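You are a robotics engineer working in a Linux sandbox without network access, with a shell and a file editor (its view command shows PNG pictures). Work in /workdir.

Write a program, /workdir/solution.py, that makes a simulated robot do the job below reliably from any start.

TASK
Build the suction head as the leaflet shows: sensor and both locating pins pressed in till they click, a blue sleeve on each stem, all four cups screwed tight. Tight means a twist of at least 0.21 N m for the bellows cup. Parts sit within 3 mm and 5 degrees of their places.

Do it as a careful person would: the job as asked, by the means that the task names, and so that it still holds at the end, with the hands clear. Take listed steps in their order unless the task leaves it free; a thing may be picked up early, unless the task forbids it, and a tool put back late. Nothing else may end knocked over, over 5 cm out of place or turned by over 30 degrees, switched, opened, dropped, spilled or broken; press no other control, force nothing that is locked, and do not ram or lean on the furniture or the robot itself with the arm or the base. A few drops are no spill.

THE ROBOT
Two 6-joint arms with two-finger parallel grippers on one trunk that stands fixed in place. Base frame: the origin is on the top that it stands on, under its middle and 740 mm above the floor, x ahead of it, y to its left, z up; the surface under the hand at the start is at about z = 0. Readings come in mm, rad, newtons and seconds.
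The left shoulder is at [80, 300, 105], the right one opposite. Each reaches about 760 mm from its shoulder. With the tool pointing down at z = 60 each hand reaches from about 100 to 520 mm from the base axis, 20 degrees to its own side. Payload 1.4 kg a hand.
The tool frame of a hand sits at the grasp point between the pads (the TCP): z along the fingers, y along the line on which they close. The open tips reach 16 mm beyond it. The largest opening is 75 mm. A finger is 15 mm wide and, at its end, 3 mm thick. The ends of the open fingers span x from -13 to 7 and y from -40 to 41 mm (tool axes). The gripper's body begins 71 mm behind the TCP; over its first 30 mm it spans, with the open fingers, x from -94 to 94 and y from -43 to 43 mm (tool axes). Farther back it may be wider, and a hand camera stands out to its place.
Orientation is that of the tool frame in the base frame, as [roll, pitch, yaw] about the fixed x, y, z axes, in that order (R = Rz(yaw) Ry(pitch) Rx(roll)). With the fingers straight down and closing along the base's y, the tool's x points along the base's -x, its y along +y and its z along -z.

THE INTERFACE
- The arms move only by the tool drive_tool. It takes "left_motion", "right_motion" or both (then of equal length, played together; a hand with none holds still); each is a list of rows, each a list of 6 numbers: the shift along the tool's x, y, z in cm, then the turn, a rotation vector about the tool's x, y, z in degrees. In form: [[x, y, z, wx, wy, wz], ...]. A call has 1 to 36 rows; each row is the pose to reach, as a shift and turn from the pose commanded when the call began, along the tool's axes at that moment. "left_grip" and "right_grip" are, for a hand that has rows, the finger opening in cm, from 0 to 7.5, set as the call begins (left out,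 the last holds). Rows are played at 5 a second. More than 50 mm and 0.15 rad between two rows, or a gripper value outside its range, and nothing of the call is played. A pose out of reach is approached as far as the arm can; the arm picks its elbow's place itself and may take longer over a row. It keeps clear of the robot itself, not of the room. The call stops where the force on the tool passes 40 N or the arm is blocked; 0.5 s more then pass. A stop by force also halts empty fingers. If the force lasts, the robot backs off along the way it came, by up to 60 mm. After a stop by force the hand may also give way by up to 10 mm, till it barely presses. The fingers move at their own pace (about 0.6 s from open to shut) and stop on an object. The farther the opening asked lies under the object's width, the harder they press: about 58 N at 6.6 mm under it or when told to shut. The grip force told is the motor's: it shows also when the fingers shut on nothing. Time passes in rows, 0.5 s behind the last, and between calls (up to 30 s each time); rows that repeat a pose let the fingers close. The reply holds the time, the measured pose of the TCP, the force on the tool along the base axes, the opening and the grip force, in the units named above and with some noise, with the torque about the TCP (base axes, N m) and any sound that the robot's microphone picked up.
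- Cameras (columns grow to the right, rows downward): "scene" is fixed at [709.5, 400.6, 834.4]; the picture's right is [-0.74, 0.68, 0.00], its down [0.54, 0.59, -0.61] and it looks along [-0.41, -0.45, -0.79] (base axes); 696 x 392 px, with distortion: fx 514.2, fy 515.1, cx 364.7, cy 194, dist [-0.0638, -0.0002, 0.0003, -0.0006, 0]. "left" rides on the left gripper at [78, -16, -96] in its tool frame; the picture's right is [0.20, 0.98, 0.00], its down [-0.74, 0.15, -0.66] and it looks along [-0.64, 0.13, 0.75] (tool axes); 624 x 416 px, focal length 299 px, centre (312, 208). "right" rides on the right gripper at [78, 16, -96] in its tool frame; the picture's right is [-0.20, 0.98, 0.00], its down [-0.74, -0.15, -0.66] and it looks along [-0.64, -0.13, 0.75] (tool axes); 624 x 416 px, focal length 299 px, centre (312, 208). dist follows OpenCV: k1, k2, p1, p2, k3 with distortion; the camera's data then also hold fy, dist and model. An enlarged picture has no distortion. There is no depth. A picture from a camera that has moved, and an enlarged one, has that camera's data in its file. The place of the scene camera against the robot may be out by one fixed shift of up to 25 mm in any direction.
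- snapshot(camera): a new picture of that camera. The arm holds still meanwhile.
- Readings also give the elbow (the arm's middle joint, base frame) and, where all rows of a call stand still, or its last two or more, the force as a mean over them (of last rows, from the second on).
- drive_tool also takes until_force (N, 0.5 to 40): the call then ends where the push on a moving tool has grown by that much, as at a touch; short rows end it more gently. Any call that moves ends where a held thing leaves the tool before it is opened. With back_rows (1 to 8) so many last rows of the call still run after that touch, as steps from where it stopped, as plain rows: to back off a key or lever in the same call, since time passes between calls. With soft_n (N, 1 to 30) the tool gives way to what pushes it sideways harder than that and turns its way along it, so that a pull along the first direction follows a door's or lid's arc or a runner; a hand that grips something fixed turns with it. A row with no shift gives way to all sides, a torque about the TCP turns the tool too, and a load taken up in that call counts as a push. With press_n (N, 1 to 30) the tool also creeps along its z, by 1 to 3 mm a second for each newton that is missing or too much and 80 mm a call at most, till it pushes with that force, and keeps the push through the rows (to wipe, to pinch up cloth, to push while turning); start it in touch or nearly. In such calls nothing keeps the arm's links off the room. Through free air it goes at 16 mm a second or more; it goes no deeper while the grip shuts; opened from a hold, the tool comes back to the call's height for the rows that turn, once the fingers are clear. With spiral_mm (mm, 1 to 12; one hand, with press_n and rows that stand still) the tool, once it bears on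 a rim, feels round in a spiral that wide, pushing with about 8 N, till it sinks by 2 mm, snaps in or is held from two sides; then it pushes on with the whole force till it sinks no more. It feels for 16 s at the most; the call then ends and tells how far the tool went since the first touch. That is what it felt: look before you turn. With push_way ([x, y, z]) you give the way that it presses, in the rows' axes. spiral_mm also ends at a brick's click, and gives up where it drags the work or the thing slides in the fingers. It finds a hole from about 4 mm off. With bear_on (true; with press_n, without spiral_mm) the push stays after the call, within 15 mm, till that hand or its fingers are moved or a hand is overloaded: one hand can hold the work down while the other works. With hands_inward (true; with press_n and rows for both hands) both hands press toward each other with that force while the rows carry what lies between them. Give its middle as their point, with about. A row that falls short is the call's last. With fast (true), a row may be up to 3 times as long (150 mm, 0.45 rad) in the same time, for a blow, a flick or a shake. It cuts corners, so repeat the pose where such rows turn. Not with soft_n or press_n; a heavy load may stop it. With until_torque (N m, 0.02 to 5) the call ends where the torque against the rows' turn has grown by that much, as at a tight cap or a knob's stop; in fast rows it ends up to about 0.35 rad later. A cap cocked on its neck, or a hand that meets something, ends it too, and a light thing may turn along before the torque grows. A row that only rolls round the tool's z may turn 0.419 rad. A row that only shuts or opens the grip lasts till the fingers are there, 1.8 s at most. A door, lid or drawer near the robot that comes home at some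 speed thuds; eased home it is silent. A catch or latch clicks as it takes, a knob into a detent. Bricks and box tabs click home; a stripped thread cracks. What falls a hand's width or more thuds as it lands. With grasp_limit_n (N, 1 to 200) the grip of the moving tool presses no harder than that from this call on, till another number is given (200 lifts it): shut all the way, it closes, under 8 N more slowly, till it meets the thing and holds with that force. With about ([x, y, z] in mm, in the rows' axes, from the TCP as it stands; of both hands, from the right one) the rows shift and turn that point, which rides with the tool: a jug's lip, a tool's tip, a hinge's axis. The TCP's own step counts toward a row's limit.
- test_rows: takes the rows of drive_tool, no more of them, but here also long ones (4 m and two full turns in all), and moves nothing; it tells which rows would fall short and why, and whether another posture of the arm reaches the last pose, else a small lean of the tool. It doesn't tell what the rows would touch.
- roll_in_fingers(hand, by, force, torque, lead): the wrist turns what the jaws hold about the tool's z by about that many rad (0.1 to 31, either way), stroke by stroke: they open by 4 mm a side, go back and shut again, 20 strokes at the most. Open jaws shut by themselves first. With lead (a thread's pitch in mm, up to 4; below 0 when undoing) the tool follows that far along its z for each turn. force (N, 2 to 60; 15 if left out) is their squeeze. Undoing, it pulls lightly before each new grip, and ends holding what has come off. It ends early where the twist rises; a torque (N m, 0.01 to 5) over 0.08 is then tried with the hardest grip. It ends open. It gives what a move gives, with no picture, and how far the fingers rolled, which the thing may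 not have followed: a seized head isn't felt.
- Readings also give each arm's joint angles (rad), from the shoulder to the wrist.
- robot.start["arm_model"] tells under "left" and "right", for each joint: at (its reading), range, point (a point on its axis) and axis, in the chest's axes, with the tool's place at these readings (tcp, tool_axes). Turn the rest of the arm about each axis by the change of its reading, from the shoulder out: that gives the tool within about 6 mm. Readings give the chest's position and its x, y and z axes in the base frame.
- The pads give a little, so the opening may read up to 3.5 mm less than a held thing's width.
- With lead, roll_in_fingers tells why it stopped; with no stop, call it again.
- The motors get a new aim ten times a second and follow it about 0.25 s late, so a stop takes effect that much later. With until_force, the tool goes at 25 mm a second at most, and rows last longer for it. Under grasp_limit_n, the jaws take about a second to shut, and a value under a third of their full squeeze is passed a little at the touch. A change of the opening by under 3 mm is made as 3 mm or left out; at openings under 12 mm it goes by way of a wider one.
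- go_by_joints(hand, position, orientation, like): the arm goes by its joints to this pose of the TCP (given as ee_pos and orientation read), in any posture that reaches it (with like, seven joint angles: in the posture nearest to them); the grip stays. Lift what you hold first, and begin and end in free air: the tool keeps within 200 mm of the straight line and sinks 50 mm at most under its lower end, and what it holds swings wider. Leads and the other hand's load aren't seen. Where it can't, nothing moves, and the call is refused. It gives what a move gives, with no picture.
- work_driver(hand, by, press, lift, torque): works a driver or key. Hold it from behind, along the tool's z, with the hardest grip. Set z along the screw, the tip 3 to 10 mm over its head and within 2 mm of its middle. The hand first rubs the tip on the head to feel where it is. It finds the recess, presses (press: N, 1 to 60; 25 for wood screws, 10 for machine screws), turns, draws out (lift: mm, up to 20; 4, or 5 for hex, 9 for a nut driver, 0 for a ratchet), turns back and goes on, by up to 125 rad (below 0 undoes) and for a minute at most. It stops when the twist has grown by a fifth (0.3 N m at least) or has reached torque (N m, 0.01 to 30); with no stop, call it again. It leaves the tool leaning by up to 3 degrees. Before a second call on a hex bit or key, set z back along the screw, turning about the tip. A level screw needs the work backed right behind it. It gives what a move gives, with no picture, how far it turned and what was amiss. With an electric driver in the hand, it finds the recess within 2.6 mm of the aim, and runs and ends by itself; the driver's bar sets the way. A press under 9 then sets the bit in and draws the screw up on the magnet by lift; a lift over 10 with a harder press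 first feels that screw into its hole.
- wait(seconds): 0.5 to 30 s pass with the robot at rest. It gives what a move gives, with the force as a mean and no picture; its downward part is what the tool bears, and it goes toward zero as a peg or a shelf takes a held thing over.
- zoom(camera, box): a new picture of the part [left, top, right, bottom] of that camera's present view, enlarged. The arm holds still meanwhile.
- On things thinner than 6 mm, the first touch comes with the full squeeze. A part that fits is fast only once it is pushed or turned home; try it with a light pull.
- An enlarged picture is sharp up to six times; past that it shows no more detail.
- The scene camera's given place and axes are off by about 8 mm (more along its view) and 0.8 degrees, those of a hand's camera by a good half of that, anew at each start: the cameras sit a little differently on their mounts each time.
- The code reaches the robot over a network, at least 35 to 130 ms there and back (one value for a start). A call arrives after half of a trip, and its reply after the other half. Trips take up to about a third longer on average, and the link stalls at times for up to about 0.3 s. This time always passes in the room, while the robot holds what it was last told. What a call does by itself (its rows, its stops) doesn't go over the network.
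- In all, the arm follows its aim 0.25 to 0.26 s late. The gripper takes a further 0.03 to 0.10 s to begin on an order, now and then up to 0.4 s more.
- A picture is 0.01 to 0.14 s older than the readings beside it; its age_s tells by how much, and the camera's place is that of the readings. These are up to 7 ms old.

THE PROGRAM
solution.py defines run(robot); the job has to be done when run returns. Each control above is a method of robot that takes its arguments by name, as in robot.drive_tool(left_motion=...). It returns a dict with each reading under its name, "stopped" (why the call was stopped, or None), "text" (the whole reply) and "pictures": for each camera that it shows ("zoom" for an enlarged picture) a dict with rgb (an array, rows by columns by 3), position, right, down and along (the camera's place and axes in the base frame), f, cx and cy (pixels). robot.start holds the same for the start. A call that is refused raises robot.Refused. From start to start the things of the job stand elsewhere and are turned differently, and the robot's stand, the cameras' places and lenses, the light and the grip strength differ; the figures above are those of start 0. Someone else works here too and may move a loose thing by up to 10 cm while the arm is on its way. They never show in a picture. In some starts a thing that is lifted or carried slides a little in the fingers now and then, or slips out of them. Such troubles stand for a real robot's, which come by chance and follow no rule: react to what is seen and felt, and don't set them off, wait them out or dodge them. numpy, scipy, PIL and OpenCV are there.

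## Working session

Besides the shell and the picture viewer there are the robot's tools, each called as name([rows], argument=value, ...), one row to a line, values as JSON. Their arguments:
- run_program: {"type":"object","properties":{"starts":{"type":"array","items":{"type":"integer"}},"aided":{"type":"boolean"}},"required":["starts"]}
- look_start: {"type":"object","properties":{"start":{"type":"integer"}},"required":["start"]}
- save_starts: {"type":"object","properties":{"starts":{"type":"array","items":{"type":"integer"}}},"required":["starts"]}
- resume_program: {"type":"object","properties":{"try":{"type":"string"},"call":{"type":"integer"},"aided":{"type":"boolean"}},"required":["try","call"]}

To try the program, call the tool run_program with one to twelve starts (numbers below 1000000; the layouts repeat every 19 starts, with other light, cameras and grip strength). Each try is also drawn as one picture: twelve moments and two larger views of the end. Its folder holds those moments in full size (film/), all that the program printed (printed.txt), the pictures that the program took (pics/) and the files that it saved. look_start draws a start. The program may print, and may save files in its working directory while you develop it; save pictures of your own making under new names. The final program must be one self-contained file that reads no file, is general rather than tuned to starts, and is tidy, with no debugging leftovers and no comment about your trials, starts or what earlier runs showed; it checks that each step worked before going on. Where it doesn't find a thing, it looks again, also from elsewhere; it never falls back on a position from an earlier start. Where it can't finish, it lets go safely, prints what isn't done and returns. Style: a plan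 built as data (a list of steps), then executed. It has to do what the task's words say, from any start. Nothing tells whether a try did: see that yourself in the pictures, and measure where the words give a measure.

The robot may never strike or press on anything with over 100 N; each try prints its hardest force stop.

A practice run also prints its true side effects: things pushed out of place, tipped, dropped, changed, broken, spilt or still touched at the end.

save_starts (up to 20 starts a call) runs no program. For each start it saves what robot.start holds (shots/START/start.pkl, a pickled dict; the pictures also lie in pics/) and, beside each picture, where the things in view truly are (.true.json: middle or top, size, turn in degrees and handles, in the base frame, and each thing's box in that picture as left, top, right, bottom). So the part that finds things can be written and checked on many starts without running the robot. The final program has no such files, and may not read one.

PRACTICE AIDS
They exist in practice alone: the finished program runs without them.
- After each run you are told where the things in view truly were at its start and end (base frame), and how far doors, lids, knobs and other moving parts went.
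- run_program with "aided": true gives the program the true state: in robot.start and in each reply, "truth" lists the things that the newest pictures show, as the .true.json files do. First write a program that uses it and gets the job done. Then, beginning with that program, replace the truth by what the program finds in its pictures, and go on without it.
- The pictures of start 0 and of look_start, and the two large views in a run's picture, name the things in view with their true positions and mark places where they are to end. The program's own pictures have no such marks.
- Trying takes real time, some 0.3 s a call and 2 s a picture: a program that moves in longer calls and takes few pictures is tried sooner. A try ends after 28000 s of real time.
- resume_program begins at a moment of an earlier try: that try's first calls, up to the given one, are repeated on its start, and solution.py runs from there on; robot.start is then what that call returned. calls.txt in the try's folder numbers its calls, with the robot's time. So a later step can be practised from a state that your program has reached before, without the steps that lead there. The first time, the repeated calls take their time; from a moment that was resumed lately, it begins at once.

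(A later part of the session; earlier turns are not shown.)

```bash
cd /workdir && cat src/j_fit.py src/c_things.py
```

```text
# ---------------------------------------------------------------- fitting parts

PITCH = 1.25
TWIST = 0.47
ATTEMPTS = 10


class Job(Handling):
    """The steps of the work."""

    def seat_of(self, step, height=0.0, plate=None):
        """The pose of a part whose foot is on the step's seat, so high over the plate."""
        return (self.bench.plate if plate is None else plate) @ pose((*step.seat, height))

    def measure_at_seat(self, arm, step):
        """The pose of the seat's mouth; what the hand holds is measured afresh in the same pictures."""
        points = apply(self.seat_of(step), patch(10, 10, 0, 20))
        views = self.hand_views(arm, np.vstack([points, apply(arm.tool @ arm.grip, step.kind.shape.hull())]))
        if arm.held and not self.sight_grip(arm, views):
            raise Setback(f"the {step.kind.name} is not made out in the fingers")
        return self.seat_of(step, step.kind.mouth, self.sight_plate(arm, views))

    def height_on_seat(self, arm, step, expected):
        """How high over the plate the hand camera shows the foot of the step's part, or None."""
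        def tried(height):
            place = self.seat_of(step, height, plate)
            shape = Group([(kind.shape, np.eye(4))], self.bench.screens(place, ()))
            fit = find_edges(views[::-1], shape, lambda x: inverse(views[0].camera) @ place @ pose(x), np.zeros(3),
                             np.array([0.5, 0.5, 3]), grid(0, 0, (2.5, 0.5)), (3, 2, 1.5), keep=1)
            log('  on seat', height, fit.x, fit.share, fit.count, show=(views, shape, fit) if height == expected else None)  #DEV
            return fit.share * (fit.count > 30), height + fit.x[2]

        kind = step.kind
        views = self.hand_views(arm, np.vstack([apply(self.seat_of(step, height), kind.shape.hull())
                                                for height in (kind.home, kind.mouth)]))
        plate = self.sight_plate(arm, views)
        share, height = tried(expected)
        if share < 0.7:
            share, height = max(tried(height) for height in np.arange(kind.home, kind.mouth + 1, 4))
        return height if share > 0.5 else None

    def inspect(self, step):
        """Looks whether the step's part is on its seat, from elsewhere too if need be; returns its height or None."""
        arm, built = self.busy, self.bench.built
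        for posture in [None] + self.plate_postures(arm, 4):
            if posture is not None:
                self.go(arm, posture, OPEN)
            expected = built.pop(step.key)
            height = self.height_on_seat(arm, step, expected)
            built[step.key] = expected if height is None else max(height, step.kind.home)
            if height is not None:
                return height
        del built[step.key]
        self.find_another(step.kind, self.seat_of(step)[:3, 3])
        return None

    def check(self, step):
        height = self.inspect(step)
        log('checked', step.kind.name, height and height - step.kind.home)  #DEV
        if height is None or height > step.kind.home + 2:
            raise Setback(f"the {step.kind.name} is not home on its seat")
        self.bench.built[step.key] = step.kind.home

    def line_up(self, arm, step, offset):
        """Brings the held part to just over its seat, offset along the heading; returns the seat's mouth."""
        cost, heading, _ = self.best_heading(arm, step, arm.grip)
        if cost == np.inf:
            raise Setback(f"the {step.kind.name} cannot be fitted as it is held")
        self.go(arm, self.seat_path(arm, step, arm.grip, heading)[-1])
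        for attempt in range(6):
            mouth = shifted(self.measure_at_seat(arm, step), turn("z", heading)[:, 0] * offset)
            foot = inverse(mouth) @ arm.tool @ arm.grip
            log('  foot', foot[:3, 3], foot[:2, 2] / DEG)  #DEV
            aside, tilt, height = norm(foot[:2, 3]), norm(foot[:2, 2]), foot[2, 3]
            if aside < 0.4 + 0.12 * attempt and tilt < 1.2 * DEG and 0 < height < HOVER + 3:
                break
            arm.ease_onto(self.tool_at(arm, mouth, heading, -HOVER))
        return mouth

    def tool_at(self, arm, mouth, heading, depth):
        """The tool's pose when it holds a part at this heading and so deep in the seat."""
        return mouth @ flat_pose(0, 0, heading - bearing(mouth[:, 0]), -depth) @ inverse(arm.grip)

    def feel_in(self, arm, mouth, bite):
        """Lowers the part, and draws it about if it stands on the seat's rim; tells whether it went in."""
        self.lower(arm, mouth, 5.0, force=1.0)
        inward = bearing((mouth - arm.tool @ arm.grip)[:3, 3])
        for angle in inward + np.array([0, 120, -120]) * DEG:
            if self.depth(arm, mouth) < bite - 0.7:
                aside = (mouth - arm.tool @ arm.grip)[:3, 3] * (1, 1, 0) + 1.2 * turn("z", angle)[:, 0]
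                self.lower(arm, mouth, 5.0, aside=aside)
        if bite - 1.6 < self.depth(arm, mouth) < bite:
            self.lower(arm, mouth, 8.0, force=1.0)
        return self.depth(arm, mouth) >= bite

    def enter(self, step):
        """Fetches a part and lowers it until its foot is in the seat; returns the arm and the seat's mouth."""
        arm = self.fetch(step)
        for offset in (0, 0, 1.2, -1.2, 0, 2.4, -2.4):
            mouth = self.line_up(arm, step, offset)
            if self.feel_in(arm, mouth, step.kind.bite):
                return arm, mouth
            log('! missed', step.kind.name)  #DEV
            self.withdraw(arm, mouth)
        raise Setback(f"the {step.kind.name} does not enter its seat")

    def come_round(self, step):
        """Lowers open fingers round the part on the step's seat.

        Returns the arm, the seat's mouth, the hand's heading and how far the hand can turn from it.
        """
        kind = step.kind
        ways = [(self.best_heading(arm, step, grip_for(kind, lean), 4), arm, lean)
                for arm, lean in itertools.product(self.arms, LEANS)]
        (cost, heading, span), arm, lean = min(ways, key=lambda w: w[0][0] + 10 * abs(w[2]) + 4 * (not w[1].sightings))
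        if cost == np.inf:
            raise Setback(f"no hand can get round the {kind.name} on its seat")
        self.calibrate(arm)
        arm.grip = grip_for(kind, lean)
        self.go(arm, self.seat_path(arm, step, arm.grip, heading)[-1], kind.width + PLAY)
        mouth = self.measure_at_seat(arm, step)
        arm.ease_onto(self.tool_at(arm, mouth, heading, -HOVER - 6))
        arm.ease_onto(self.tool_at(arm, mouth, heading, kind.mouth - self.bench.built[step.key]))
        return arm, mouth, heading, span

    def grip_on_seat(self, arm, step):
        arm.set_fingers(0)
        if not arm.holds(step.kind):
            raise Setback(f"the fingers did not close on the {step.kind.name}")

    def hold_in_seat(self, step):
        """Gets a part into its seat, or takes hold of the one that is there; returns the arm and the seat's mouth."""
        if step.key not in self.bench.built:
            return self.enter(step)
        arm, mouth, _, _ = self.come_round(step)
        self.grip_on_seat(arm, step)
        return arm, mouth

    def withdraw(self, arm, mouth):
        self.lower(arm, mouth, -8.0)
        arm.relax()

    def leave(self, arm, step, mouth):
        """Lets go of the part on its seat and lifts the fingers off it."""
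        kind = step.kind
        self.bench.built[step.key] = np.clip(kind.mouth - self.depth(arm, mouth), kind.home, kind.mouth)
        self.let_go(arm, kind)
        self.rise(arm, kind.shape.height - kind.hold + 12)

    def has_clicked(self):
        """Whether a click has been heard since the step began."""
        return any(sound in arm.heard for arm in self.arms for sound in ("snap", "click"))

    def bear_down(self, arm, step, mouth, force):
        """Leads the part upright to the bottom of its hole, and bears on it with a force."""
        home = self.tool_at(arm, mouth, bearing((arm.tool @ arm.grip)[:, 0]), -step.kind.home)
        arm.follow([arm.reach(home)], step=3, push=arm.lead_for(arm.grip[:3, 3], -force * UP))
        log('  bore', force, (inverse(mouth) @ arm.tool @ arm.grip)[:3, 3], (inverse(mouth) @ arm.tool @ arm.grip)[:2, 2] / DEG, arm.force, arm.heard)  #DEV

    def press_until_click(self, arm, step, mouth):
        """Presses harder and harder, then sets the part straight; one that its hole does not guide is drawn back."""
        for force in (2, 6, 10, 15, 20, 25, 30, 35):
            self.bear_down(arm, step, mouth, force)
            if self.has_clicked():
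                return self.bear_down(arm, step, mouth, 2)
            foot = (inverse(mouth) @ arm.tool @ arm.grip)[:3, 3]
            if arm.held and force > 2 and (foot[2] > step.kind.home / 2 or norm(foot[:2]) > 4 + force / 4):
                self.withdraw(arm, mouth)
                raise Setback(f"the {step.kind.name} does not go down its hole")
        raise Setback(f"the {step.kind.name} does not click")

    def press_in(self, step):
        """Presses a part into its hole; only its click tells that it is home."""
        if not self.has_clicked():
            arm, mouth = self.hold_in_seat(step)
            self.press_until_click(arm, step, mouth)
            self.leave(arm, step, mouth)
        self.bench.built[step.key] = step.kind.home

    def slide_on(self, step):
        """Slides a sleeve down its stem to the plate."""
        if self.bench.built.get(step.key, np.inf) > step.kind.home + 2:
            arm, mouth = self.hold_in_seat(step)
            self.lower(arm, mouth, step.kind.mouth - 3)
            for force in (1, 3, 6):
                self.lower(arm, mouth, step.kind.mouth, force)
                if self.depth(arm, mouth) > step.kind.mouth - 1.5:
                    break
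            if arm.held and self.depth(arm, mouth) < 6:
                self.withdraw(arm, mouth)
                raise Setback("the sleeve does not go down its stem")
            self.leave(arm, step, mouth)
        self.check(step)

    def screw_on(self, step):
        """Sets a cup on its stem with a first turn, takes it anew and screws it tight."""
        if step.key not in self.bench.built:
            arm, mouth = self.enter(step)
            _, heading, span = self.best_heading(arm, step, arm.grip)
            if span:
                self.stroke(arm, mouth, heading - span)
            self.leave(arm, step, mouth)
        self.tighten(step)
        self.check(step)

    def angle_to(self, arm, heading):
        """How far the hand has to turn inward to get to the heading."""
        return wrapped(bearing((arm.tool @ arm.grip)[:, 0]) - heading - 1.2) + 1.2

    def stroke(self, arm, mouth, last):
        """Turns the cup in until the hand has the last heading; tells whether the twist rose before that."""
        angle, depth = self.angle_to(arm, last), self.depth(arm, mouth)
        path = [arm.reach(self.tool_at(arm, mouth, last + angle - turned, depth + PITCH * turned / (2 * np.pi)))
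                for turned in np.linspace(0, angle, 2 + int(abs(angle) / 0.16))[1:]]
        try:
            arm.follow(path, push=arm.lead_for(arm.grip[:3, 3], -2 * UP), until_torque=0.35)
        except Stop as stop:
            log('  stop', str(stop)[20:60], self.angle_to(arm, last) / DEG, arm.torque)  #DEV
            if "torque" not in str(stop):
                raise
            return True
        log('  stroke', angle / DEG, (inverse(mouth) @ arm.tool @ arm.grip)[:3, 3], arm.force, arm.torque, arm.width)  #DEV
        return False

    def snug(self, arm, mouth, last, idle):
        """Turns on in small steps; tells whether the twist got to its mark over the idle one."""
        depth, before = self.depth(arm, mouth), 0.0
        for left in np.arange(self.angle_to(arm, last) - 4 * DEG, -4 * DEG, -4 * DEG)[:8]:
            arm.follow([arm.reach(self.tool_at(arm, mouth, last + left, depth))], push=np.zeros(6))
            twist = arm.torque[2] - idle
            log('  snug', left / DEG, self.angle_to(arm, last) / DEG, twist, arm.force, arm.heard)  #DEV
            if twist > TWIST and before > 0.6 * TWIST:
                return True
            before = twist
        return False

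    def tighten(self, step):
        """Screws the cup that stands on its stem home, stroke by stroke, and twists it tight."""
        arm, mouth, first, span = self.come_round(step)
        depth, idle = CUPS.mouth - self.bench.built[step.key], [0.05]
        for count in range(int(6 * 2 * np.pi / span)):
            self.grip_on_seat(arm, step)
            if self.stroke(arm, mouth, first - span):
                if self.snug(arm, mouth, first - span, np.clip(np.median(idle), 0, 0.2)):
                    log('tight', round(np.degrees((count + 1) * span - self.angle_to(arm, first - span))), 'lean', round(lean_of(arm.grip) / DEG), 'idle', np.median(idle))  #DEV
                    return self.leave(arm, step, mouth)
            else:
                idle.append(arm.torque[2])
            turned = span - self.angle_to(arm, first - span)
            depth = min(depth + PITCH * turned / (2 * np.pi), CUPS.mouth - CUPS.home)
            self.let_go(arm, CUPS)
            arm.follow([arm.reach(self.tool_at(arm, mouth, first - angle, depth))
                        for angle in np.linspace(turned, 0, 12)[1:]])
        raise Setback("the cup does not get tight")

    # -- going on after a setback

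    def get_free(self, step):
        """Leaves a part that is in its seat there, opens fingers that carry nothing, and lifts the hand.

        Tells whether a part has been lost on the way.
        """
        arm, lost = self.busy, False
        arm.relax()
        if arm.held:
            foot = (inverse(self.seat_of(step, step.kind.mouth)) @ arm.tool @ arm.grip)[:3, 3]
            lost = arm.is_empty and norm(foot[:2]) > 12
            log('lost' if arm.is_empty else '  held', arm.width, foot, arm.heard)  #DEV
            if lost:
                arm.held = None
            elif arm.is_empty or self.has_clicked() or norm(foot[:2]) < 4 and foot[2] < 0.5 - step.kind.bite:
                self.leave(arm, step, self.seat_of(step, step.kind.mouth))
        if not arm.held and arm.opening == 0:
            self.let_go(arm, step.kind)
        self.rise(arm, 20)
        return lost

    def recover(self, step, attempt):
        """Frees the hand and finds out what has become of the step's part; a stubborn one is taken anew."""
        if self.busy is None:
            return
        if self.get_free(step):
            self.find_another(step.kind, self.busy.tool[:3, 3])
        elif step.key in self.bench.built:
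            self.inspect(step)
        elif self.busy.held and attempt % 3 == 0:
            self.set_down(self.busy, step)

    def carry_out(self, step):
        """Does the step, beginning anew after each setback; the last setback is passed on."""
        for arm in self.arms:
            arm.heard = ""
        for attempt in range(ATTEMPTS):
            try:
                if attempt:
                    self.recover(step, attempt)
                return step.action(self, step)
            except (Setback, self.robot.Refused) as setback:
                log('SETBACK', step.kind and step.kind.name, step.seat, setback)  #DEV
                if attempt == ATTEMPTS - 1:
                    raise
                print(f"Trying again to {step.words}: {setback}.")

    def finish(self, unfinished=None):
        """Sets down what is still held from an unfinished step and takes the hand out of the way."""
        if self.busy is not None:
            if unfinished:
                self.get_free(unfinished)
            if self.busy.held:
                self.set_down(self.busy, unfinished)
            self.go(self.busy, self.homes[self.busy], OPEN)
            if not unfinished:
                self.step_aside(self.busy)

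    def prepare(self, step):
        """Begins with a fresh look at the bench."""
        self.bench, self.scene_fault = Bench(), np.eye(4)
        for arm in self.arms:
            arm.forget_calibration()
        self.get_ready()
        self.take_stock()
        log('plate', self.bench.plate[:3, 3], bearing(self.bench.plate[:, 0]) / DEG, len(self.bench.parts))  #DEV


# ---------------------------------------------------------------- the things of the job

SLEEVE = Turned([(10.5, 0), (10.5, 22)], rings=[(10.5, 0), (10.5, 22), (4.5, 22)], flanks=[0])
SENSOR = Turned([(8, 0), (9, 1), (9, 11.99), (12, 12), (12, 49.5), (10.6, 49.51), (10.6, 55), (9.5, 56)],
                rings=[(9, 1), (12, 12), (12, 49.5), (10.6, 55)], flanks=[1, 3])
PIN = Turned([(4.5, 0), (6, 2), (6, 11.99), (9, 12), (9, 42), (3, 58)],
             rings=[(6, 2), (9, 12), (3, 58)], flanks=[1, 3, 4])
CUP = Turned([(15.9, 0), (15.9, 14.2), (9, 14.21), (12.9, 17.9), (9, 22), (12.9, 26), (9, 30), (14.8, 36.6),
              (14.8, 37.4)], rings=[(15.9, 0), (15.9, 14.2), (12.9, 17.9), (12.9, 26), (14.8, 37.1)], flanks=[0])
STEM = Turned([(3.95, 0), (3.95, 29.4), (3.3, 30)], rings=[(3.95, 0), (3.3, 30)], flanks=[0])
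PLATE_TOP = 58.0
STEM_PLACES = [(x, y) for x in (-68, 68) for y in (-36, 36)]
PIN_PLACES = [(0, -42), (0, 42)]
PLATE = Slab(92, 58, 15.3, [((0, 0), 9.3)] + [(seat, 6.3) for seat in PIN_PLACES])
PLATE_BLOCK = Slab(91, 57, 19, [])
FLANGE = Turned([(50, 0), (50, 10), (36, 10.01), (36, 39)], rings=[], flanks=[])
FITTING = np.array([(x, y, z) for x in (90, 116) for y in (-8, 8) for z in (-16, 0)], float)
HOLDER_TOP, HOLDER_DEPTH = 20.0, 12.0
HOLDER = Slab(80, 28, 20, [((0, 0), 9.3), ((-55, 0), 6.3), ((55, 0), 6.3)])
# The leaflet's sheet leans on a stand; each drawing is its middle and size on the sheet, and how orange it is.
SHEET = pose((0, -98, 0), turn("x", 60 * DEG)) @ pose((0, 155, 0))
DRAWINGS = [(-152, 50, 80, 34, 1.0), (-52, 36, 80, 34, 0.5), (49, 36, 80, 34, 0.5), (149, 36, 80, 34, 0.5),
            (-151, -107, 70, 30, 0.3), (-25, -95, 100, 40, 0.7), (119, -86, 125, 78, 1.0)]
LEAFLET = Group([(Slab(210, 151, 0, []), SHEET),
                 (Slab(62.6, 39.2, 0, [((0.68 * x, 0.68 * y), 9.5) for x, y in STEM_PLACES]),
                  SHEET @ pose((119, -86, 0)))])
LEAFLET_FACES = [((1, 0, 0), 210), ((-1, 0, 0), 210), ((0, -0.866, 0.5), 85), ((0, 0.989, 0.147), 96), (UP, 266)]
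LEAFLET_CORNERS = np.array([(x, y, z) for x in (-210, 210) for y, z in ((-97, 0), (56, 266), (97, 0))])
MAST = np.array([(*point, 30) for point in np.linspace((0, 0, 70), (-148, 0, 555), 14)]
                + [(0, 0, 25, 48), (-150, 0, 605, 32), (-115, -48, 655, 38), (-115, 10, 655, 38)])


@dataclass(frozen=True)
class Kind:
    """A kind of part. It is held at the height hold, or up to spare higher by a hand that leans.

    Its foot meets its seat at the height mouth over the plate, is surely in it at the depth bite, and ends at home.
    """
    name: str
    count: int
    shape: Turned
    width: float
    hold: float
    spare: float
    mouth: float
    bite: float
    home: float

    def resting(self, spot, heading=0.0, tip=0.0):
        """The pose of such a part that rests with its middle over the spot, tipped toward the heading."""
        axes, (radii, heights) = turn("z", heading) @ turn("y", tip), self.shape.outline.T
        lowest = (heights * np.cos(tip) - radii * abs(np.sin(tip))).min()
        return pose(spot - axes[:, 2] * (1, 1, 0) * self.shape.height / 2 - UP * lowest, axes)


SENSORS = Kind("sensor", 1, SENSOR, width=24, hold=28, spare=14, mouth=0, bite=3, home=-12)
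PINS = Kind("locating pin", 2, PIN, width=18, hold=27, spare=11, mouth=0, bite=3, home=-12)
SLEEVES = Kind("sleeve", 4, SLEEVE, width=21, hold=11, spare=4, mouth=30, bite=3, home=0)
CUPS = Kind("cup", 4, CUP, width=31, hold=8, spare=4, mouth=30, bite=2, home=22)
HOLDER_SLOTS = [(PINS, -55), (SENSORS, 0), (PINS, 55)]


class Fingers:
    """The two fingers at an opening, in the tool's frame."""

    TIP = 16.0

    def __init__(self, opening):
        self.opening = opening

    def corner(self, side, x, outward, z):
        return np.array([x, side * (self.opening / 2 + outward), z])

    def edges(self, eye):
        outer = [(7, 2.5, 14), (7, 7.0, -12.1), (7, 18.4, -40)]
        inner = [(7, 2.5, 14), (7, 0, 16), (-4.8, 0, 16), (-16.8, 0, 2.6), (-43.2, 0, -35)]
        return joined([line(self.corner(side, *a), self.corner(side, *b), 1.5)
                       for side in (-1, 1) for path in (outer, inner) for a, b in zip(path, path[1:])])

    def hulls(self):
        """Convex pieces that cover the fingers and the body behind them."""
        tip = [(7, 0, 16), (7, 3, 16), (-5, 0, 16), (-5, 3, 16)]
        waist = [(7, 0, -12), (7, 7, -12), (-28, 0, -12), (-28, 7, -12)]
        root = [(x, outward, z) for x in (8, -60) for outward in (0, 25) for z in (-50, -64)]
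        body = [(x, y, z) for x in (10, -94) for y in (-65, 65) for z in (-54, -75)]
        return [np.array([self.corner(side, *p) for p in piece])
                for side in (-1, 1) for piece in (tip + waist, waist + root)] + [np.array(body, float)]
```

```bash
cd /workdir && cat src/e_reach.py src/g_arm.py
```

```text
# ---------------------------------------------------------------- the arms' geometry
# A posture is six angles: swing, shoulder, elbow, wrist pitch, wrist tilt, roll.

BASES = {"left": np.array([60.0, 300.0, 105.0]), "right": np.array([60.0, -300.0, 105.0])}
SHOULDER_OUT, UPPER_ARM, FOREARM, WRIST_DROP = 20.0, 264.0, np.array([245.0, 0, 60.0]), 74.0
WRIST_TO_TCP = np.array([44.0, 0, 166.3])
LOWEST = np.array([-2.5, -0.45, 0.75, -1.536, -1.5, -2.059])
HIGHEST = np.array([2.5, 2.059, 3.054, 1.536, 1.5, 2.059])
LEVERS = np.array([380.0, 380, 330, 240, 170, 110])
DOWN = np.diag([-1.0, 1, -1])


def turns(axis, angles):
    return Rotation.from_euler(axis, np.reshape(angles, (-1, 1))).as_matrix()


def links(hand, postures):
    """Points of the arm from the shoulder out, the wrist's axes and the tool's pose for each posture."""
    q = np.atleast_2d(postures)
    swing = turns("z", q[:, 0])
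    shoulder = BASES[hand] + swing[:, :, 0] * SHOULDER_OUT
    elbow = shoulder + (swing @ turns("y", q[:, 1]))[:, :, 2] * UPPER_ARM
    forearm_axes = swing @ turns("y", q[:, 1] + q[:, 2] - np.pi / 2)
    crook, knuckle = elbow + forearm_axes[:, :, 2] * FOREARM[2], elbow + forearm_axes @ FOREARM
    wrist_axes = swing @ turns("y", q[:, 1:4].sum(1) - np.pi)
    wrist = knuckle - wrist_axes[:, :, 2] * WRIST_DROP
    tool = np.tile(np.eye(4), (len(q), 1, 1))
    tool[:, :3, :3] = wrist_axes @ turns("x", q[:, 4]) @ turns("z", q[:, 5]) @ DOWN
    tool[:, :3, 3] = wrist + tool[:, :3, :3] @ WRIST_TO_TCP
    return shoulder, elbow, crook, knuckle, wrist, wrist_axes, tool


def tool_of(hand, posture):
    return links(hand, posture)[-1][0]


def posture_of(hand, tool):
    """The posture that puts the tool there, or None; joint ends are not looked at."""
    wrist = tool[:3, 3] - tool[:3, :3] @ WRIST_TO_TCP - BASES[hand]
    swing = bearing(wrist)
    rest = turn("z", -swing) @ tool[:3, :3] @ DOWN
    pitch = np.arctan2(rest[0, 2], rest[2, 2])
    out = norm(wrist[:2]) - SHOULDER_OUT + WRIST_DROP * np.sin(pitch)
    high = wrist[2] + WRIST_DROP * np.cos(pitch)
    span = np.hypot(out, high)
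    cosine = (UPPER_ARM ** 2 + span ** 2 - FOREARM @ FOREARM) / (2 * UPPER_ARM * span)
    if abs(cosine) >= 1:
        return None
    shoulder = np.arctan2(out, high) - np.arccos(cosine)
    elbow = (np.arctan2(out - UPPER_ARM * np.sin(shoulder), high - UPPER_ARM * np.cos(shoulder))
             + np.arctan2(FOREARM[2], FOREARM[0]) - shoulder)
    return np.array([swing, shoulder, elbow, pitch + np.pi - shoulder - elbow,
                     -np.arcsin(rest[1, 2]), np.arctan2(rest[1, 0], rest[1, 1])])


def leeway(posture):
    """How far the posture is from the joints' ends; a nearly straight elbow counts as an end."""
    return min((posture - LOWEST).min(), (HIGHEST - posture).min())


def hand_axes(heading, lean=0.0):
    """Tool axes with the camera looking along the heading and the fingers leaning that way."""
    return turn("z", heading) @ turn("y", -lean) @ DOWN


def hand_balls(hand, opening):
    """Balls (x, y, z, radius) that fill the gripper and its camera, in the tool's frame."""
    balls = []
    for z, back, thick in [(14.5, -4, 3), (8, -10, 4), (1, -17, 5.5), (-7, -28, 6.5), (-16, -42, 9),
                           (-27, -60, 13), (-40, -86, 19), (-54, -84, 25)]:
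        for x in np.linspace(back, 7 - thick / 2, 2 + int(-back / (thick + 3))):
            balls += [(x, side * (opening + thick) / 2, z, thick / 2) for side in (-1, 1)]
    wide = max(opening / 2 + 25, 43) - 16
    balls += [(x, y, -76, 19) for x in (-79, -55, -31, -7) for y in np.linspace(-wide, wide, 4)]
    balls += [(-44, 0, z, 35) for z in (-110, -140)] + [(-82, 0, -105, 18)]
    camera = np.array([85, 17 if hand == "right" else -17, -104])
    balls += [(*(camera + k * (np.array([-15, 0, -125]) - camera)), 9) for k in (0.25, 0.5, 0.75)]
    return np.array(balls + [(*camera, 19)], float)


def arm_balls(hand, postures, carried):
    """Centres and radii of balls that fill the arm; those carried by the tool come first."""
    shoulder, elbow, crook, knuckle, wrist, wrist_axes, tool = links(hand, postures)
    moved = np.einsum("nij,kj->nki", tool[:, :3, :3], carried[:, :3]) + tool[:, None, :3, 3]
    rest = [(wrist, 40), (wrist + 62 * wrist_axes[:, :, 0], 38)]
    rest += [(elbow, 48)] + [(crook + k * (knuckle - crook), 48) for k in np.linspace(0, 1, 7)]
    rest += [(shoulder + k * (elbow - shoulder), 42) for k in (-0.3, 0, 0.2, 0.4, 0.6, 0.8)]
    centres = np.concatenate([moved, np.stack([c for c, _ in rest], 1)], 1)
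    return centres, np.r_[carried[:, 3], [r for _, r in rest]]


class Obstacles:
    """What an arm has to keep off: convex blocks, upright posts and balls."""

    def __init__(self):
        self.blocks, self.posts, self.balls = [], [], np.zeros((0, 4))

    def add_block(self, place, faces):
        """Faces are (outward normal, distance from the origin) in the block's own frame."""
        normals = np.array([n for n, _ in faces], float) @ place[:3, :3].T
        self.blocks.append((normals, np.array([d for _, d in faces]) + normals @ place[:3, 3]))

    def add_box(self, place, half_x, half_y, depth=99.0):
        """The place is that of the middle of its top."""
        self.add_block(place, [((1, 0, 0), half_x), ((-1, 0, 0), half_x), ((0, 1, 0), half_y),
                               ((0, -1, 0), half_y), (UP, 0), (-UP, depth)])

    def add_post(self, position, radius, top):
        self.posts.append((position[0], position[1], radius, top))

    def distance(self, points, reach=150.0):
        """The distance of each point from the nearest obstacle, up to the reach."""
        flat = points.reshape(-1, 3)
        least = np.full(len(flat), reach)
        low, high = flat.min(0) - reach, flat.max(0) + reach
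        for normals, offsets in self.blocks:
            least = np.minimum(least, (flat @ normals.T - offsets).max(1))
        for x, y, radius, top in self.posts:
            if low[0] < x < high[0] and low[1] < y < high[1] and low[2] < top:
                aside, above = np.hypot(flat[:, 0] - x, flat[:, 1] - y) - radius, flat[:, 2] - top
                least = np.minimum(least, np.where((aside > 0) & (above > 0), np.hypot(aside, above),
                                                   np.maximum(aside, above)))
        for ball in self.balls[((self.balls[:, :3] > low) & (self.balls[:, :3] < high)).all(1)]:
            least = np.minimum(least, norm(flat - ball[:3]) - ball[3])
        return least.reshape(points.shape[:-1])

    def clearance(self, arm, postures, carried, floor=0.0):
        """The least gap of the arm in each posture to the obstacles, the floor and itself.

        The fingertips may come close to the table itself.
        """
        centres, radii = arm.fill(postures, carried)
        moving, upper_arm = centres[:, :-6], centres[:, None, -6:]
        above = moving[..., 2] - floor + 12 * (radii[:-6] < 3.5) * (floor == 0)
        gaps = np.minimum(self.distance(moving, 100.0), above) - radii[:-6]
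        bulky = np.flatnonzero(carried[:, 3] > 9)
        own = norm(centres[:, bulky, None] - upper_arm) - radii[bulky, None] - radii[-1]
        return np.minimum(gaps.min(1), own.min((1, 2)))


def travel(a, b):
    """About how far the hand goes between two postures."""
    return norm((np.asarray(a) - b) * LEVERS)


def between(a, b, step):
    return np.linspace(a, b, 2 + int(travel(a, b) / step))


def find_way(clearance, start, goal, wanted=22.0):
    """Postures that lead from start to goal with a gap that grows to the wanted one, or None."""
    ends = np.minimum(clearance(np.array([start, goal])), wanted) - 1.5

    def is_free(postures):
        needed = np.minimum(ends[0] + 0.1 * travel(postures, start), ends[1] + 0.1 * travel(postures, goal))
        return clearance(postures) >= np.minimum(needed, wanted)

    if is_free(between(start, goal, 10)).all():
        return [start, goal]
    random = np.random.default_rng(0)
    for spread in (40, 80, 140, 220):
        share = np.clip(random.uniform(-0.3, 1.3, (300, 1)), 0, 1)
        scatter = random.normal(size=(300, 6)) * random.uniform(0.3, 1, (300, 1)) * [0.6, 1, 1, 0.7, 0.15, 0.5]
        nodes = np.clip(start + share * (goal - start) + scatter * spread / LEVERS, LOWEST + 0.06, HIGHEST - 0.06)
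        nodes = np.vstack([start, goal, nodes[is_free(nodes)][:70]])
        cost, known = travel(nodes[:, None], nodes[None]) + 25.0, set()
        for _ in range(250):
            before = dijkstra(cost, indices=1, return_predecessors=True)[1]
            if before[0] < 0:
                break
            route = [0]
            while route[-1] != 1:
                route.append(before[route[-1]])
            for a, b in zip(route, route[1:]):
                if (a, b) not in known and not is_free(between(nodes[a], nodes[b], 10)).all():
                    cost[a, b] = cost[b, a] = np.inf
                    break
                known.add((a, b))
            else:
                return list(nodes[route])
    return None


# ---------------------------------------------------------------- one arm

FRICTION = np.array([3.0, 10.5, 9.5, 6.0, 5.0, 6.5]) / 1000
STIFFNESS = np.array([80.0, 80.0, 80.0, 10.0, 10.0, 10.0])
OPEN = 75.0
# What calibration finds: the joints' offsets, the tool's residual pose, and how the whole arm is
# shifted and turned about the place that its TCP has in the reference posture.
REFERENCE = np.array([0, 0.44, 1.35, 1.35, 0, 0])
FAULTS_EXPECTED = np.array([[0, 0.019, 0, 0, 0, 0], [0, 0, -3, 0, -0.007, 0], [0, 0, 1, -0.002, -0.02, 0]])
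FAULTS_SPREAD = np.array([[0.007, 0.008, 0.01, 0.045, 0.04, 0.04], [0.6, 0.6, 1.2, 0.004, 0.004, 0.004],
                          [1.5, 1.5, 1.5, 0.005, 0.006, 0.006]])


def frames_for(hand, faults):
    """The poses that go before and behind the arm's ideal one to give the tool's true pose."""
    end = small_pose(faults[1])
    ideal, faulty = tool_of(hand, REFERENCE), tool_of(hand, REFERENCE + faults[0]) @ end
    return pose(ideal[:3, 3]) @ small_pose(faults[2]) @ pose(-faulty[:3, 3]), end


def way_up(height, aside):
    """A shift to this height, which goes all the way aside in its first 12 mm."""
    return UP * height + np.multiply(aside, min(height / 12, 1))


class Arm:
    """An arm with soft joints. Its postures and poses are true ones: readings plus calibration."""

    def __init__(self, robot, hand):
        self.robot, self.hand = robot, hand
        self.forget_calibration()
        self.heard = ""
        self.take_readings(robot.start)
        self.aim, self.opening = self.read, OPEN
        self.told_mount = inverse(tool_of(hand, self.read)) @ View(robot.start["pictures"][hand]).told
        self.mount, self.mount_fits = self.told_mount, []
        self.held = self.grip = self.taken_with = None

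    def forget_calibration(self):
        self.faults, self.sightings = FAULTS_EXPECTED, []
        self.stand, self.end = frames_for(self.hand, self.faults)

    def take_readings(self, reply):
        axes = Rotation.from_euler("xyz", reply[self.hand + "_orientation"]).as_matrix()
        self.read = posture_of(self.hand, pose(reply[self.hand + "_ee_pos"], axes))
        self.width = reply[self.hand + "_width"]
        self.force = np.array(reply[self.hand + "_contact_force"])
        self.torque = np.array(reply[self.hand + "_wrist_torque"])
        self.heard += reply["text"].partition("heard")[2].split("\n")[0]

    @property
    def posture(self):
        return self.read + self.faults[0]

    @property
    def tool(self):
        return self.tool_in(self.posture)

    def tool_in(self, posture):
        return self.stand @ tool_of(self.hand, posture) @ self.end

    def posture_for(self, tool, tipping=0.0):
        """The posture for the tool's pose, tipped outward by up to so much if need be; or None."""
        axis = unit(np.cross(tool[:3, 3] - BASES[self.hand], UP))
        for angle in np.arange(0, tipping + 1e-6, 2 * DEG):
            tipped = pose(tool[:3, 3], cv2.Rodrigues(axis * angle)[0] @ tool[:3, :3])
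            posture = posture_of(self.hand, inverse(self.stand) @ tipped @ inverse(self.end))
            if posture is not None and leeway(posture - self.faults[0]) > 0.03:
                return posture
        return None

    def reach(self, tool):
        """The posture for a pose that has to be reached."""
        posture = self.posture_for(tool)
        if posture is None:
            raise Setback("a pose is out of reach")
        return posture

    def column(self, tool, heights, straight=0.0, aside=(0, 0, 0)):
        """Postures with the tool raised by these heights, unturned up to straight; or None."""
        postures = []
        for height in heights:
            tipping = 0.5 * DEG * max(height - straight, 0)
            postures.append(self.posture_for(shifted(tool, way_up(height, aside)), tipping))
            if postures[-1] is None:
                return None
        return postures

    def carried(self, opening, kind=None, grip=None):
        """Balls that fill the hand and what it holds."""
        balls = hand_balls(self.hand, opening)
        if kind is not None:
            radius = kind.shape.radius
            axis = np.linspace(0.7 * radius, kind.shape.height - 0.7 * radius, 4)[:, None] * UP
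            balls = np.vstack([balls, np.c_[apply(grip, axis), np.full(4, radius)]])
        return np.c_[apply(self.end, balls[:, :3]), balls[:, 3]]

    def fill(self, postures, carried):
        """Centres and radii of the balls that fill the arm in each posture."""
        centres, radii = arm_balls(self.hand, postures, carried)
        return apply(self.stand, centres), radii

    def balls(self, posture=None):
        """Balls that fill the whole arm in a posture, or as it stands."""
        centres, radii = self.fill(self.posture if posture is None else posture, self.carried(self.width))
        return np.vstack([np.c_[centres[0], radii], [(*BASES[self.hand][:2], 30, 50)]])

    # -- moving

    def rows_to(self, aims):
        back = inverse(tool_of(self.hand, self.aim))
        return [(six_of(back @ tool_of(self.hand, aim)) / np.repeat([10, DEG], 3)).round(4).tolist() for aim in aims]

    def is_let_through(self, path):
        """Whether the robot, which keeps clear of its own body, would let the arm follow the postures."""
        lead_in = np.linspace(self.posture, path[0], 9)[1:]
        text = self.robot.test_rows(**{self.hand + "_motion": self.rows_to([*lead_in, *path] - self.faults[0])})["text"]
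        short = re.findall(r"\d+", text.partition("fall short:")[2].partition("(")[0])
        return all(int(row) <= len(lead_in) for row in short)

    def drive(self, aims, opening=None, **options):
        """Commands the joints through these readings, one row each."""
        while len(aims):
            rows = list(itertools.takewhile(lambda row: norm(row[3:]) < 160, self.rows_to(aims[:36])))
            order = {self.hand + "_motion": rows}
            if opening is not None:
                self.opening, order[self.hand + "_grip"], opening = opening, float(opening) / 10, None
            reply = self.robot.drive_tool(**order, **options)
            self.take_readings(reply)
            self.aim, aims = aims[len(rows) - 1], aims[len(rows):]
            if reply["stopped"]:
                self.aim = self.read + self.lead_for((0, 0, 0), -self.force, -self.torque)
                raise Stop(f"the {self.hand} arm stopped: {reply['stopped']}")

    def follow(self, path, step=24.0, opening=None, push=None, **options):
        """Leads the joints along the postures, each ahead by its friction.

        A push is a further lead of the joints, built up on the way; with one, the hand may be held back.
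        """
        start = before = turning = self.posture
        slack = np.clip(self.aim - self.read, -FRICTION, FRICTION)
        lead, aims, way = self.aim - self.read - slack, [], np.sign(slack)
        for goal in path:
            count = int(max(travel(before, goal) / step, np.abs(goal - before).sum() / 0.13)) + 1
            for posture in np.linspace(before, goal, count + 1)[1:]:
                moving = np.abs(posture - before) > 2e-5
                turning = np.where(moving & (np.sign(posture - before) != way), before, turning)
                way = np.where(moving, np.sign(posture - before), way)
                slack = np.clip(slack + 60 * (posture - before), -FRICTION, FRICTION)
                aims.append(posture - self.faults[0] + slack)
                before = posture
        aims = np.array(aims) + np.linspace(lead, np.zeros(6) if push is None else push, len(aims) + 1)[1:]
        aims = np.clip(aims, LOWEST + [0, 0, -0.05, 0.004, 0.004, 0.004], HIGHEST - 0.004)
        self.drive(self.in_rows(aims) + [aims[-1]], opening, **options)
        if push is None and norm(self.force) > 12 and norm((self.tool - self.tool_in(path[-1]))[:3, 3]) > 8:
            raise Stop(f"something holds the {self.hand} hand back")
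        if push is None:
            sliding = ((self.posture - turning) * way > 1e-3) & ((self.posture != start) | (turning != start))
            self.aim = self.read + np.where(sliding, way * FRICTION, np.clip(self.aim - self.read, -FRICTION, FRICTION))

    def in_rows(self, aims, step=45.0):
        """The aims, with more between them where one row would be too long."""
        rows = [self.aim]
        for aim in aims:
            change = six_of(inverse(tool_of(self.hand, rows[-1])) @ tool_of(self.hand, aim))
            count = int(max(norm(change[:3]) / step, norm(change[3:]) / 0.14)) + 1
            rows += list(np.linspace(rows[-1], aim, count + 1)[1:])
        return rows[1:]

    def relax(self):
        """Stops bearing on anything."""
        self.follow([self.posture])

    def set_fingers(self, opening):
        self.drive([self.aim] * 3, opening)
        if opening:
            self.aim = self.read + np.clip(self.aim - self.read, -FRICTION, FRICTION)

    @property
    def is_empty(self):
        return self.opening > 0 or self.width < 5

    def holds(self, kind):
        """Whether the fingers are shut on something as wide as a part of this kind."""
        return self.opening == 0 and abs(self.width + 1.4 - kind.width) < 2.2

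    def lead_for(self, point, force=(0, 0, 0), torque=(0, 0, 0)):
        """How far the joints have to be led to bear on a point of the tool with a force and a torque."""
        tool = self.tool

        def motion(posture):
            moved = self.tool_in(posture)
            return np.r_[apply(moved, point) / 1000, six_of(moved @ inverse(tool))[3:]]

        return np.r_[force, torque] @ jacobian(motion, self.posture)[1] / STIFFNESS

    def ease_onto(self, tool):
        """Comes down to the pose so that every joint arrives as it moves when the tool goes on down."""
        ends = self.column(tool, (0, 6))
        if ends is None:
            raise Setback("a pose is out of reach")
        goal, way = ends[0], ends[0] - ends[1]
        lead_in = np.where(way >= 0, 1, -1) * np.maximum(np.abs(way), 2.5 / LEVERS)
        self.follow([goal - lead_in, goal - 0.5 * lead_in], step=5)
        self.follow([goal], step=3)

    # -- looking

    def look(self, box=None):
        """The hand camera's picture, or an enlargement of a box of it."""
        view = View(picture_from(self.robot, self.hand, box))
        if box is None and len(self.mount_fits) < 3 and self.width > OPEN - 1:
            self.find_mount(view)
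        view.camera = self.tool @ self.mount
        for hull in Fingers(self.width).hulls():
            view.block(apply(self.tool, hull), view.f / 150)
        return view

    def find_mount(self, view):
        """Finds how the camera sits on the hand from where it shows the open fingers."""
        fit = find_edges([view], Fingers(OPEN), lambda x: inverse(self.told_mount @ small_pose(x)), np.zeros(6),
                         np.array([3, 3, 5, 0.006, 0.006, 0.006]), grid((9, 1), (9, 1), (12, 4), 0, 0, 0))
        if fit.share > 0.7:
            self.mount_fits.append(fit.x)
            self.mount = self.told_mount @ small_pose(np.median(self.mount_fits, 0))

    def calibrate(self, plate, spread):
        """Fits the arm's faults and the plate's place to all sightings of the plate; returns that place."""
        def misfit(x):
            stand, end = frames_for(self.hand, x[:18].reshape(3, 6))
            cameras = stand @ links(self.hand, reads + x[:6])[-1] @ end @ self.mount
            errors = inverse(plate @ flat_pose(*x[18:])) @ cameras @ seen
            gaps = np.c_[errors[:, :3, 3] / 0.6, Rotation.from_matrix(errors[:, :3, :3]).as_rotvec() / 0.004]
            return np.r_[(gaps * trust).ravel(),
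                         (x - np.r_[FAULTS_EXPECTED.ravel(), 0, 0, 0]) / np.r_[FAULTS_SPREAD.ravel(), spread]]

        reads, seen = (np.array(column) for column in zip(*self.sightings))
        x, trust = np.r_[self.faults.ravel(), 0, 0, 0], np.ones((len(reads), 1))
        for _ in range(6):
            gaps, slope = jacobian(misfit, x, 1e-6)
            x = x - np.linalg.lstsq(slope, gaps, rcond=None)[0]
            left = misfit(x)[:-len(x)].reshape(-1, 6) / trust
            trust = (1 + np.mean(left ** 2, 1, keepdims=True) / 4) ** -0.4
        self.faults = x[:18].reshape(3, 6)
        self.stand, self.end = frames_for(self.hand, self.faults)
        DUMP['sightings', self.hand] = (list(self.sightings), self.mount, plate @ flat_pose(*x[18:]))  #DEV
        return plate @ flat_pose(*x[18:])
```

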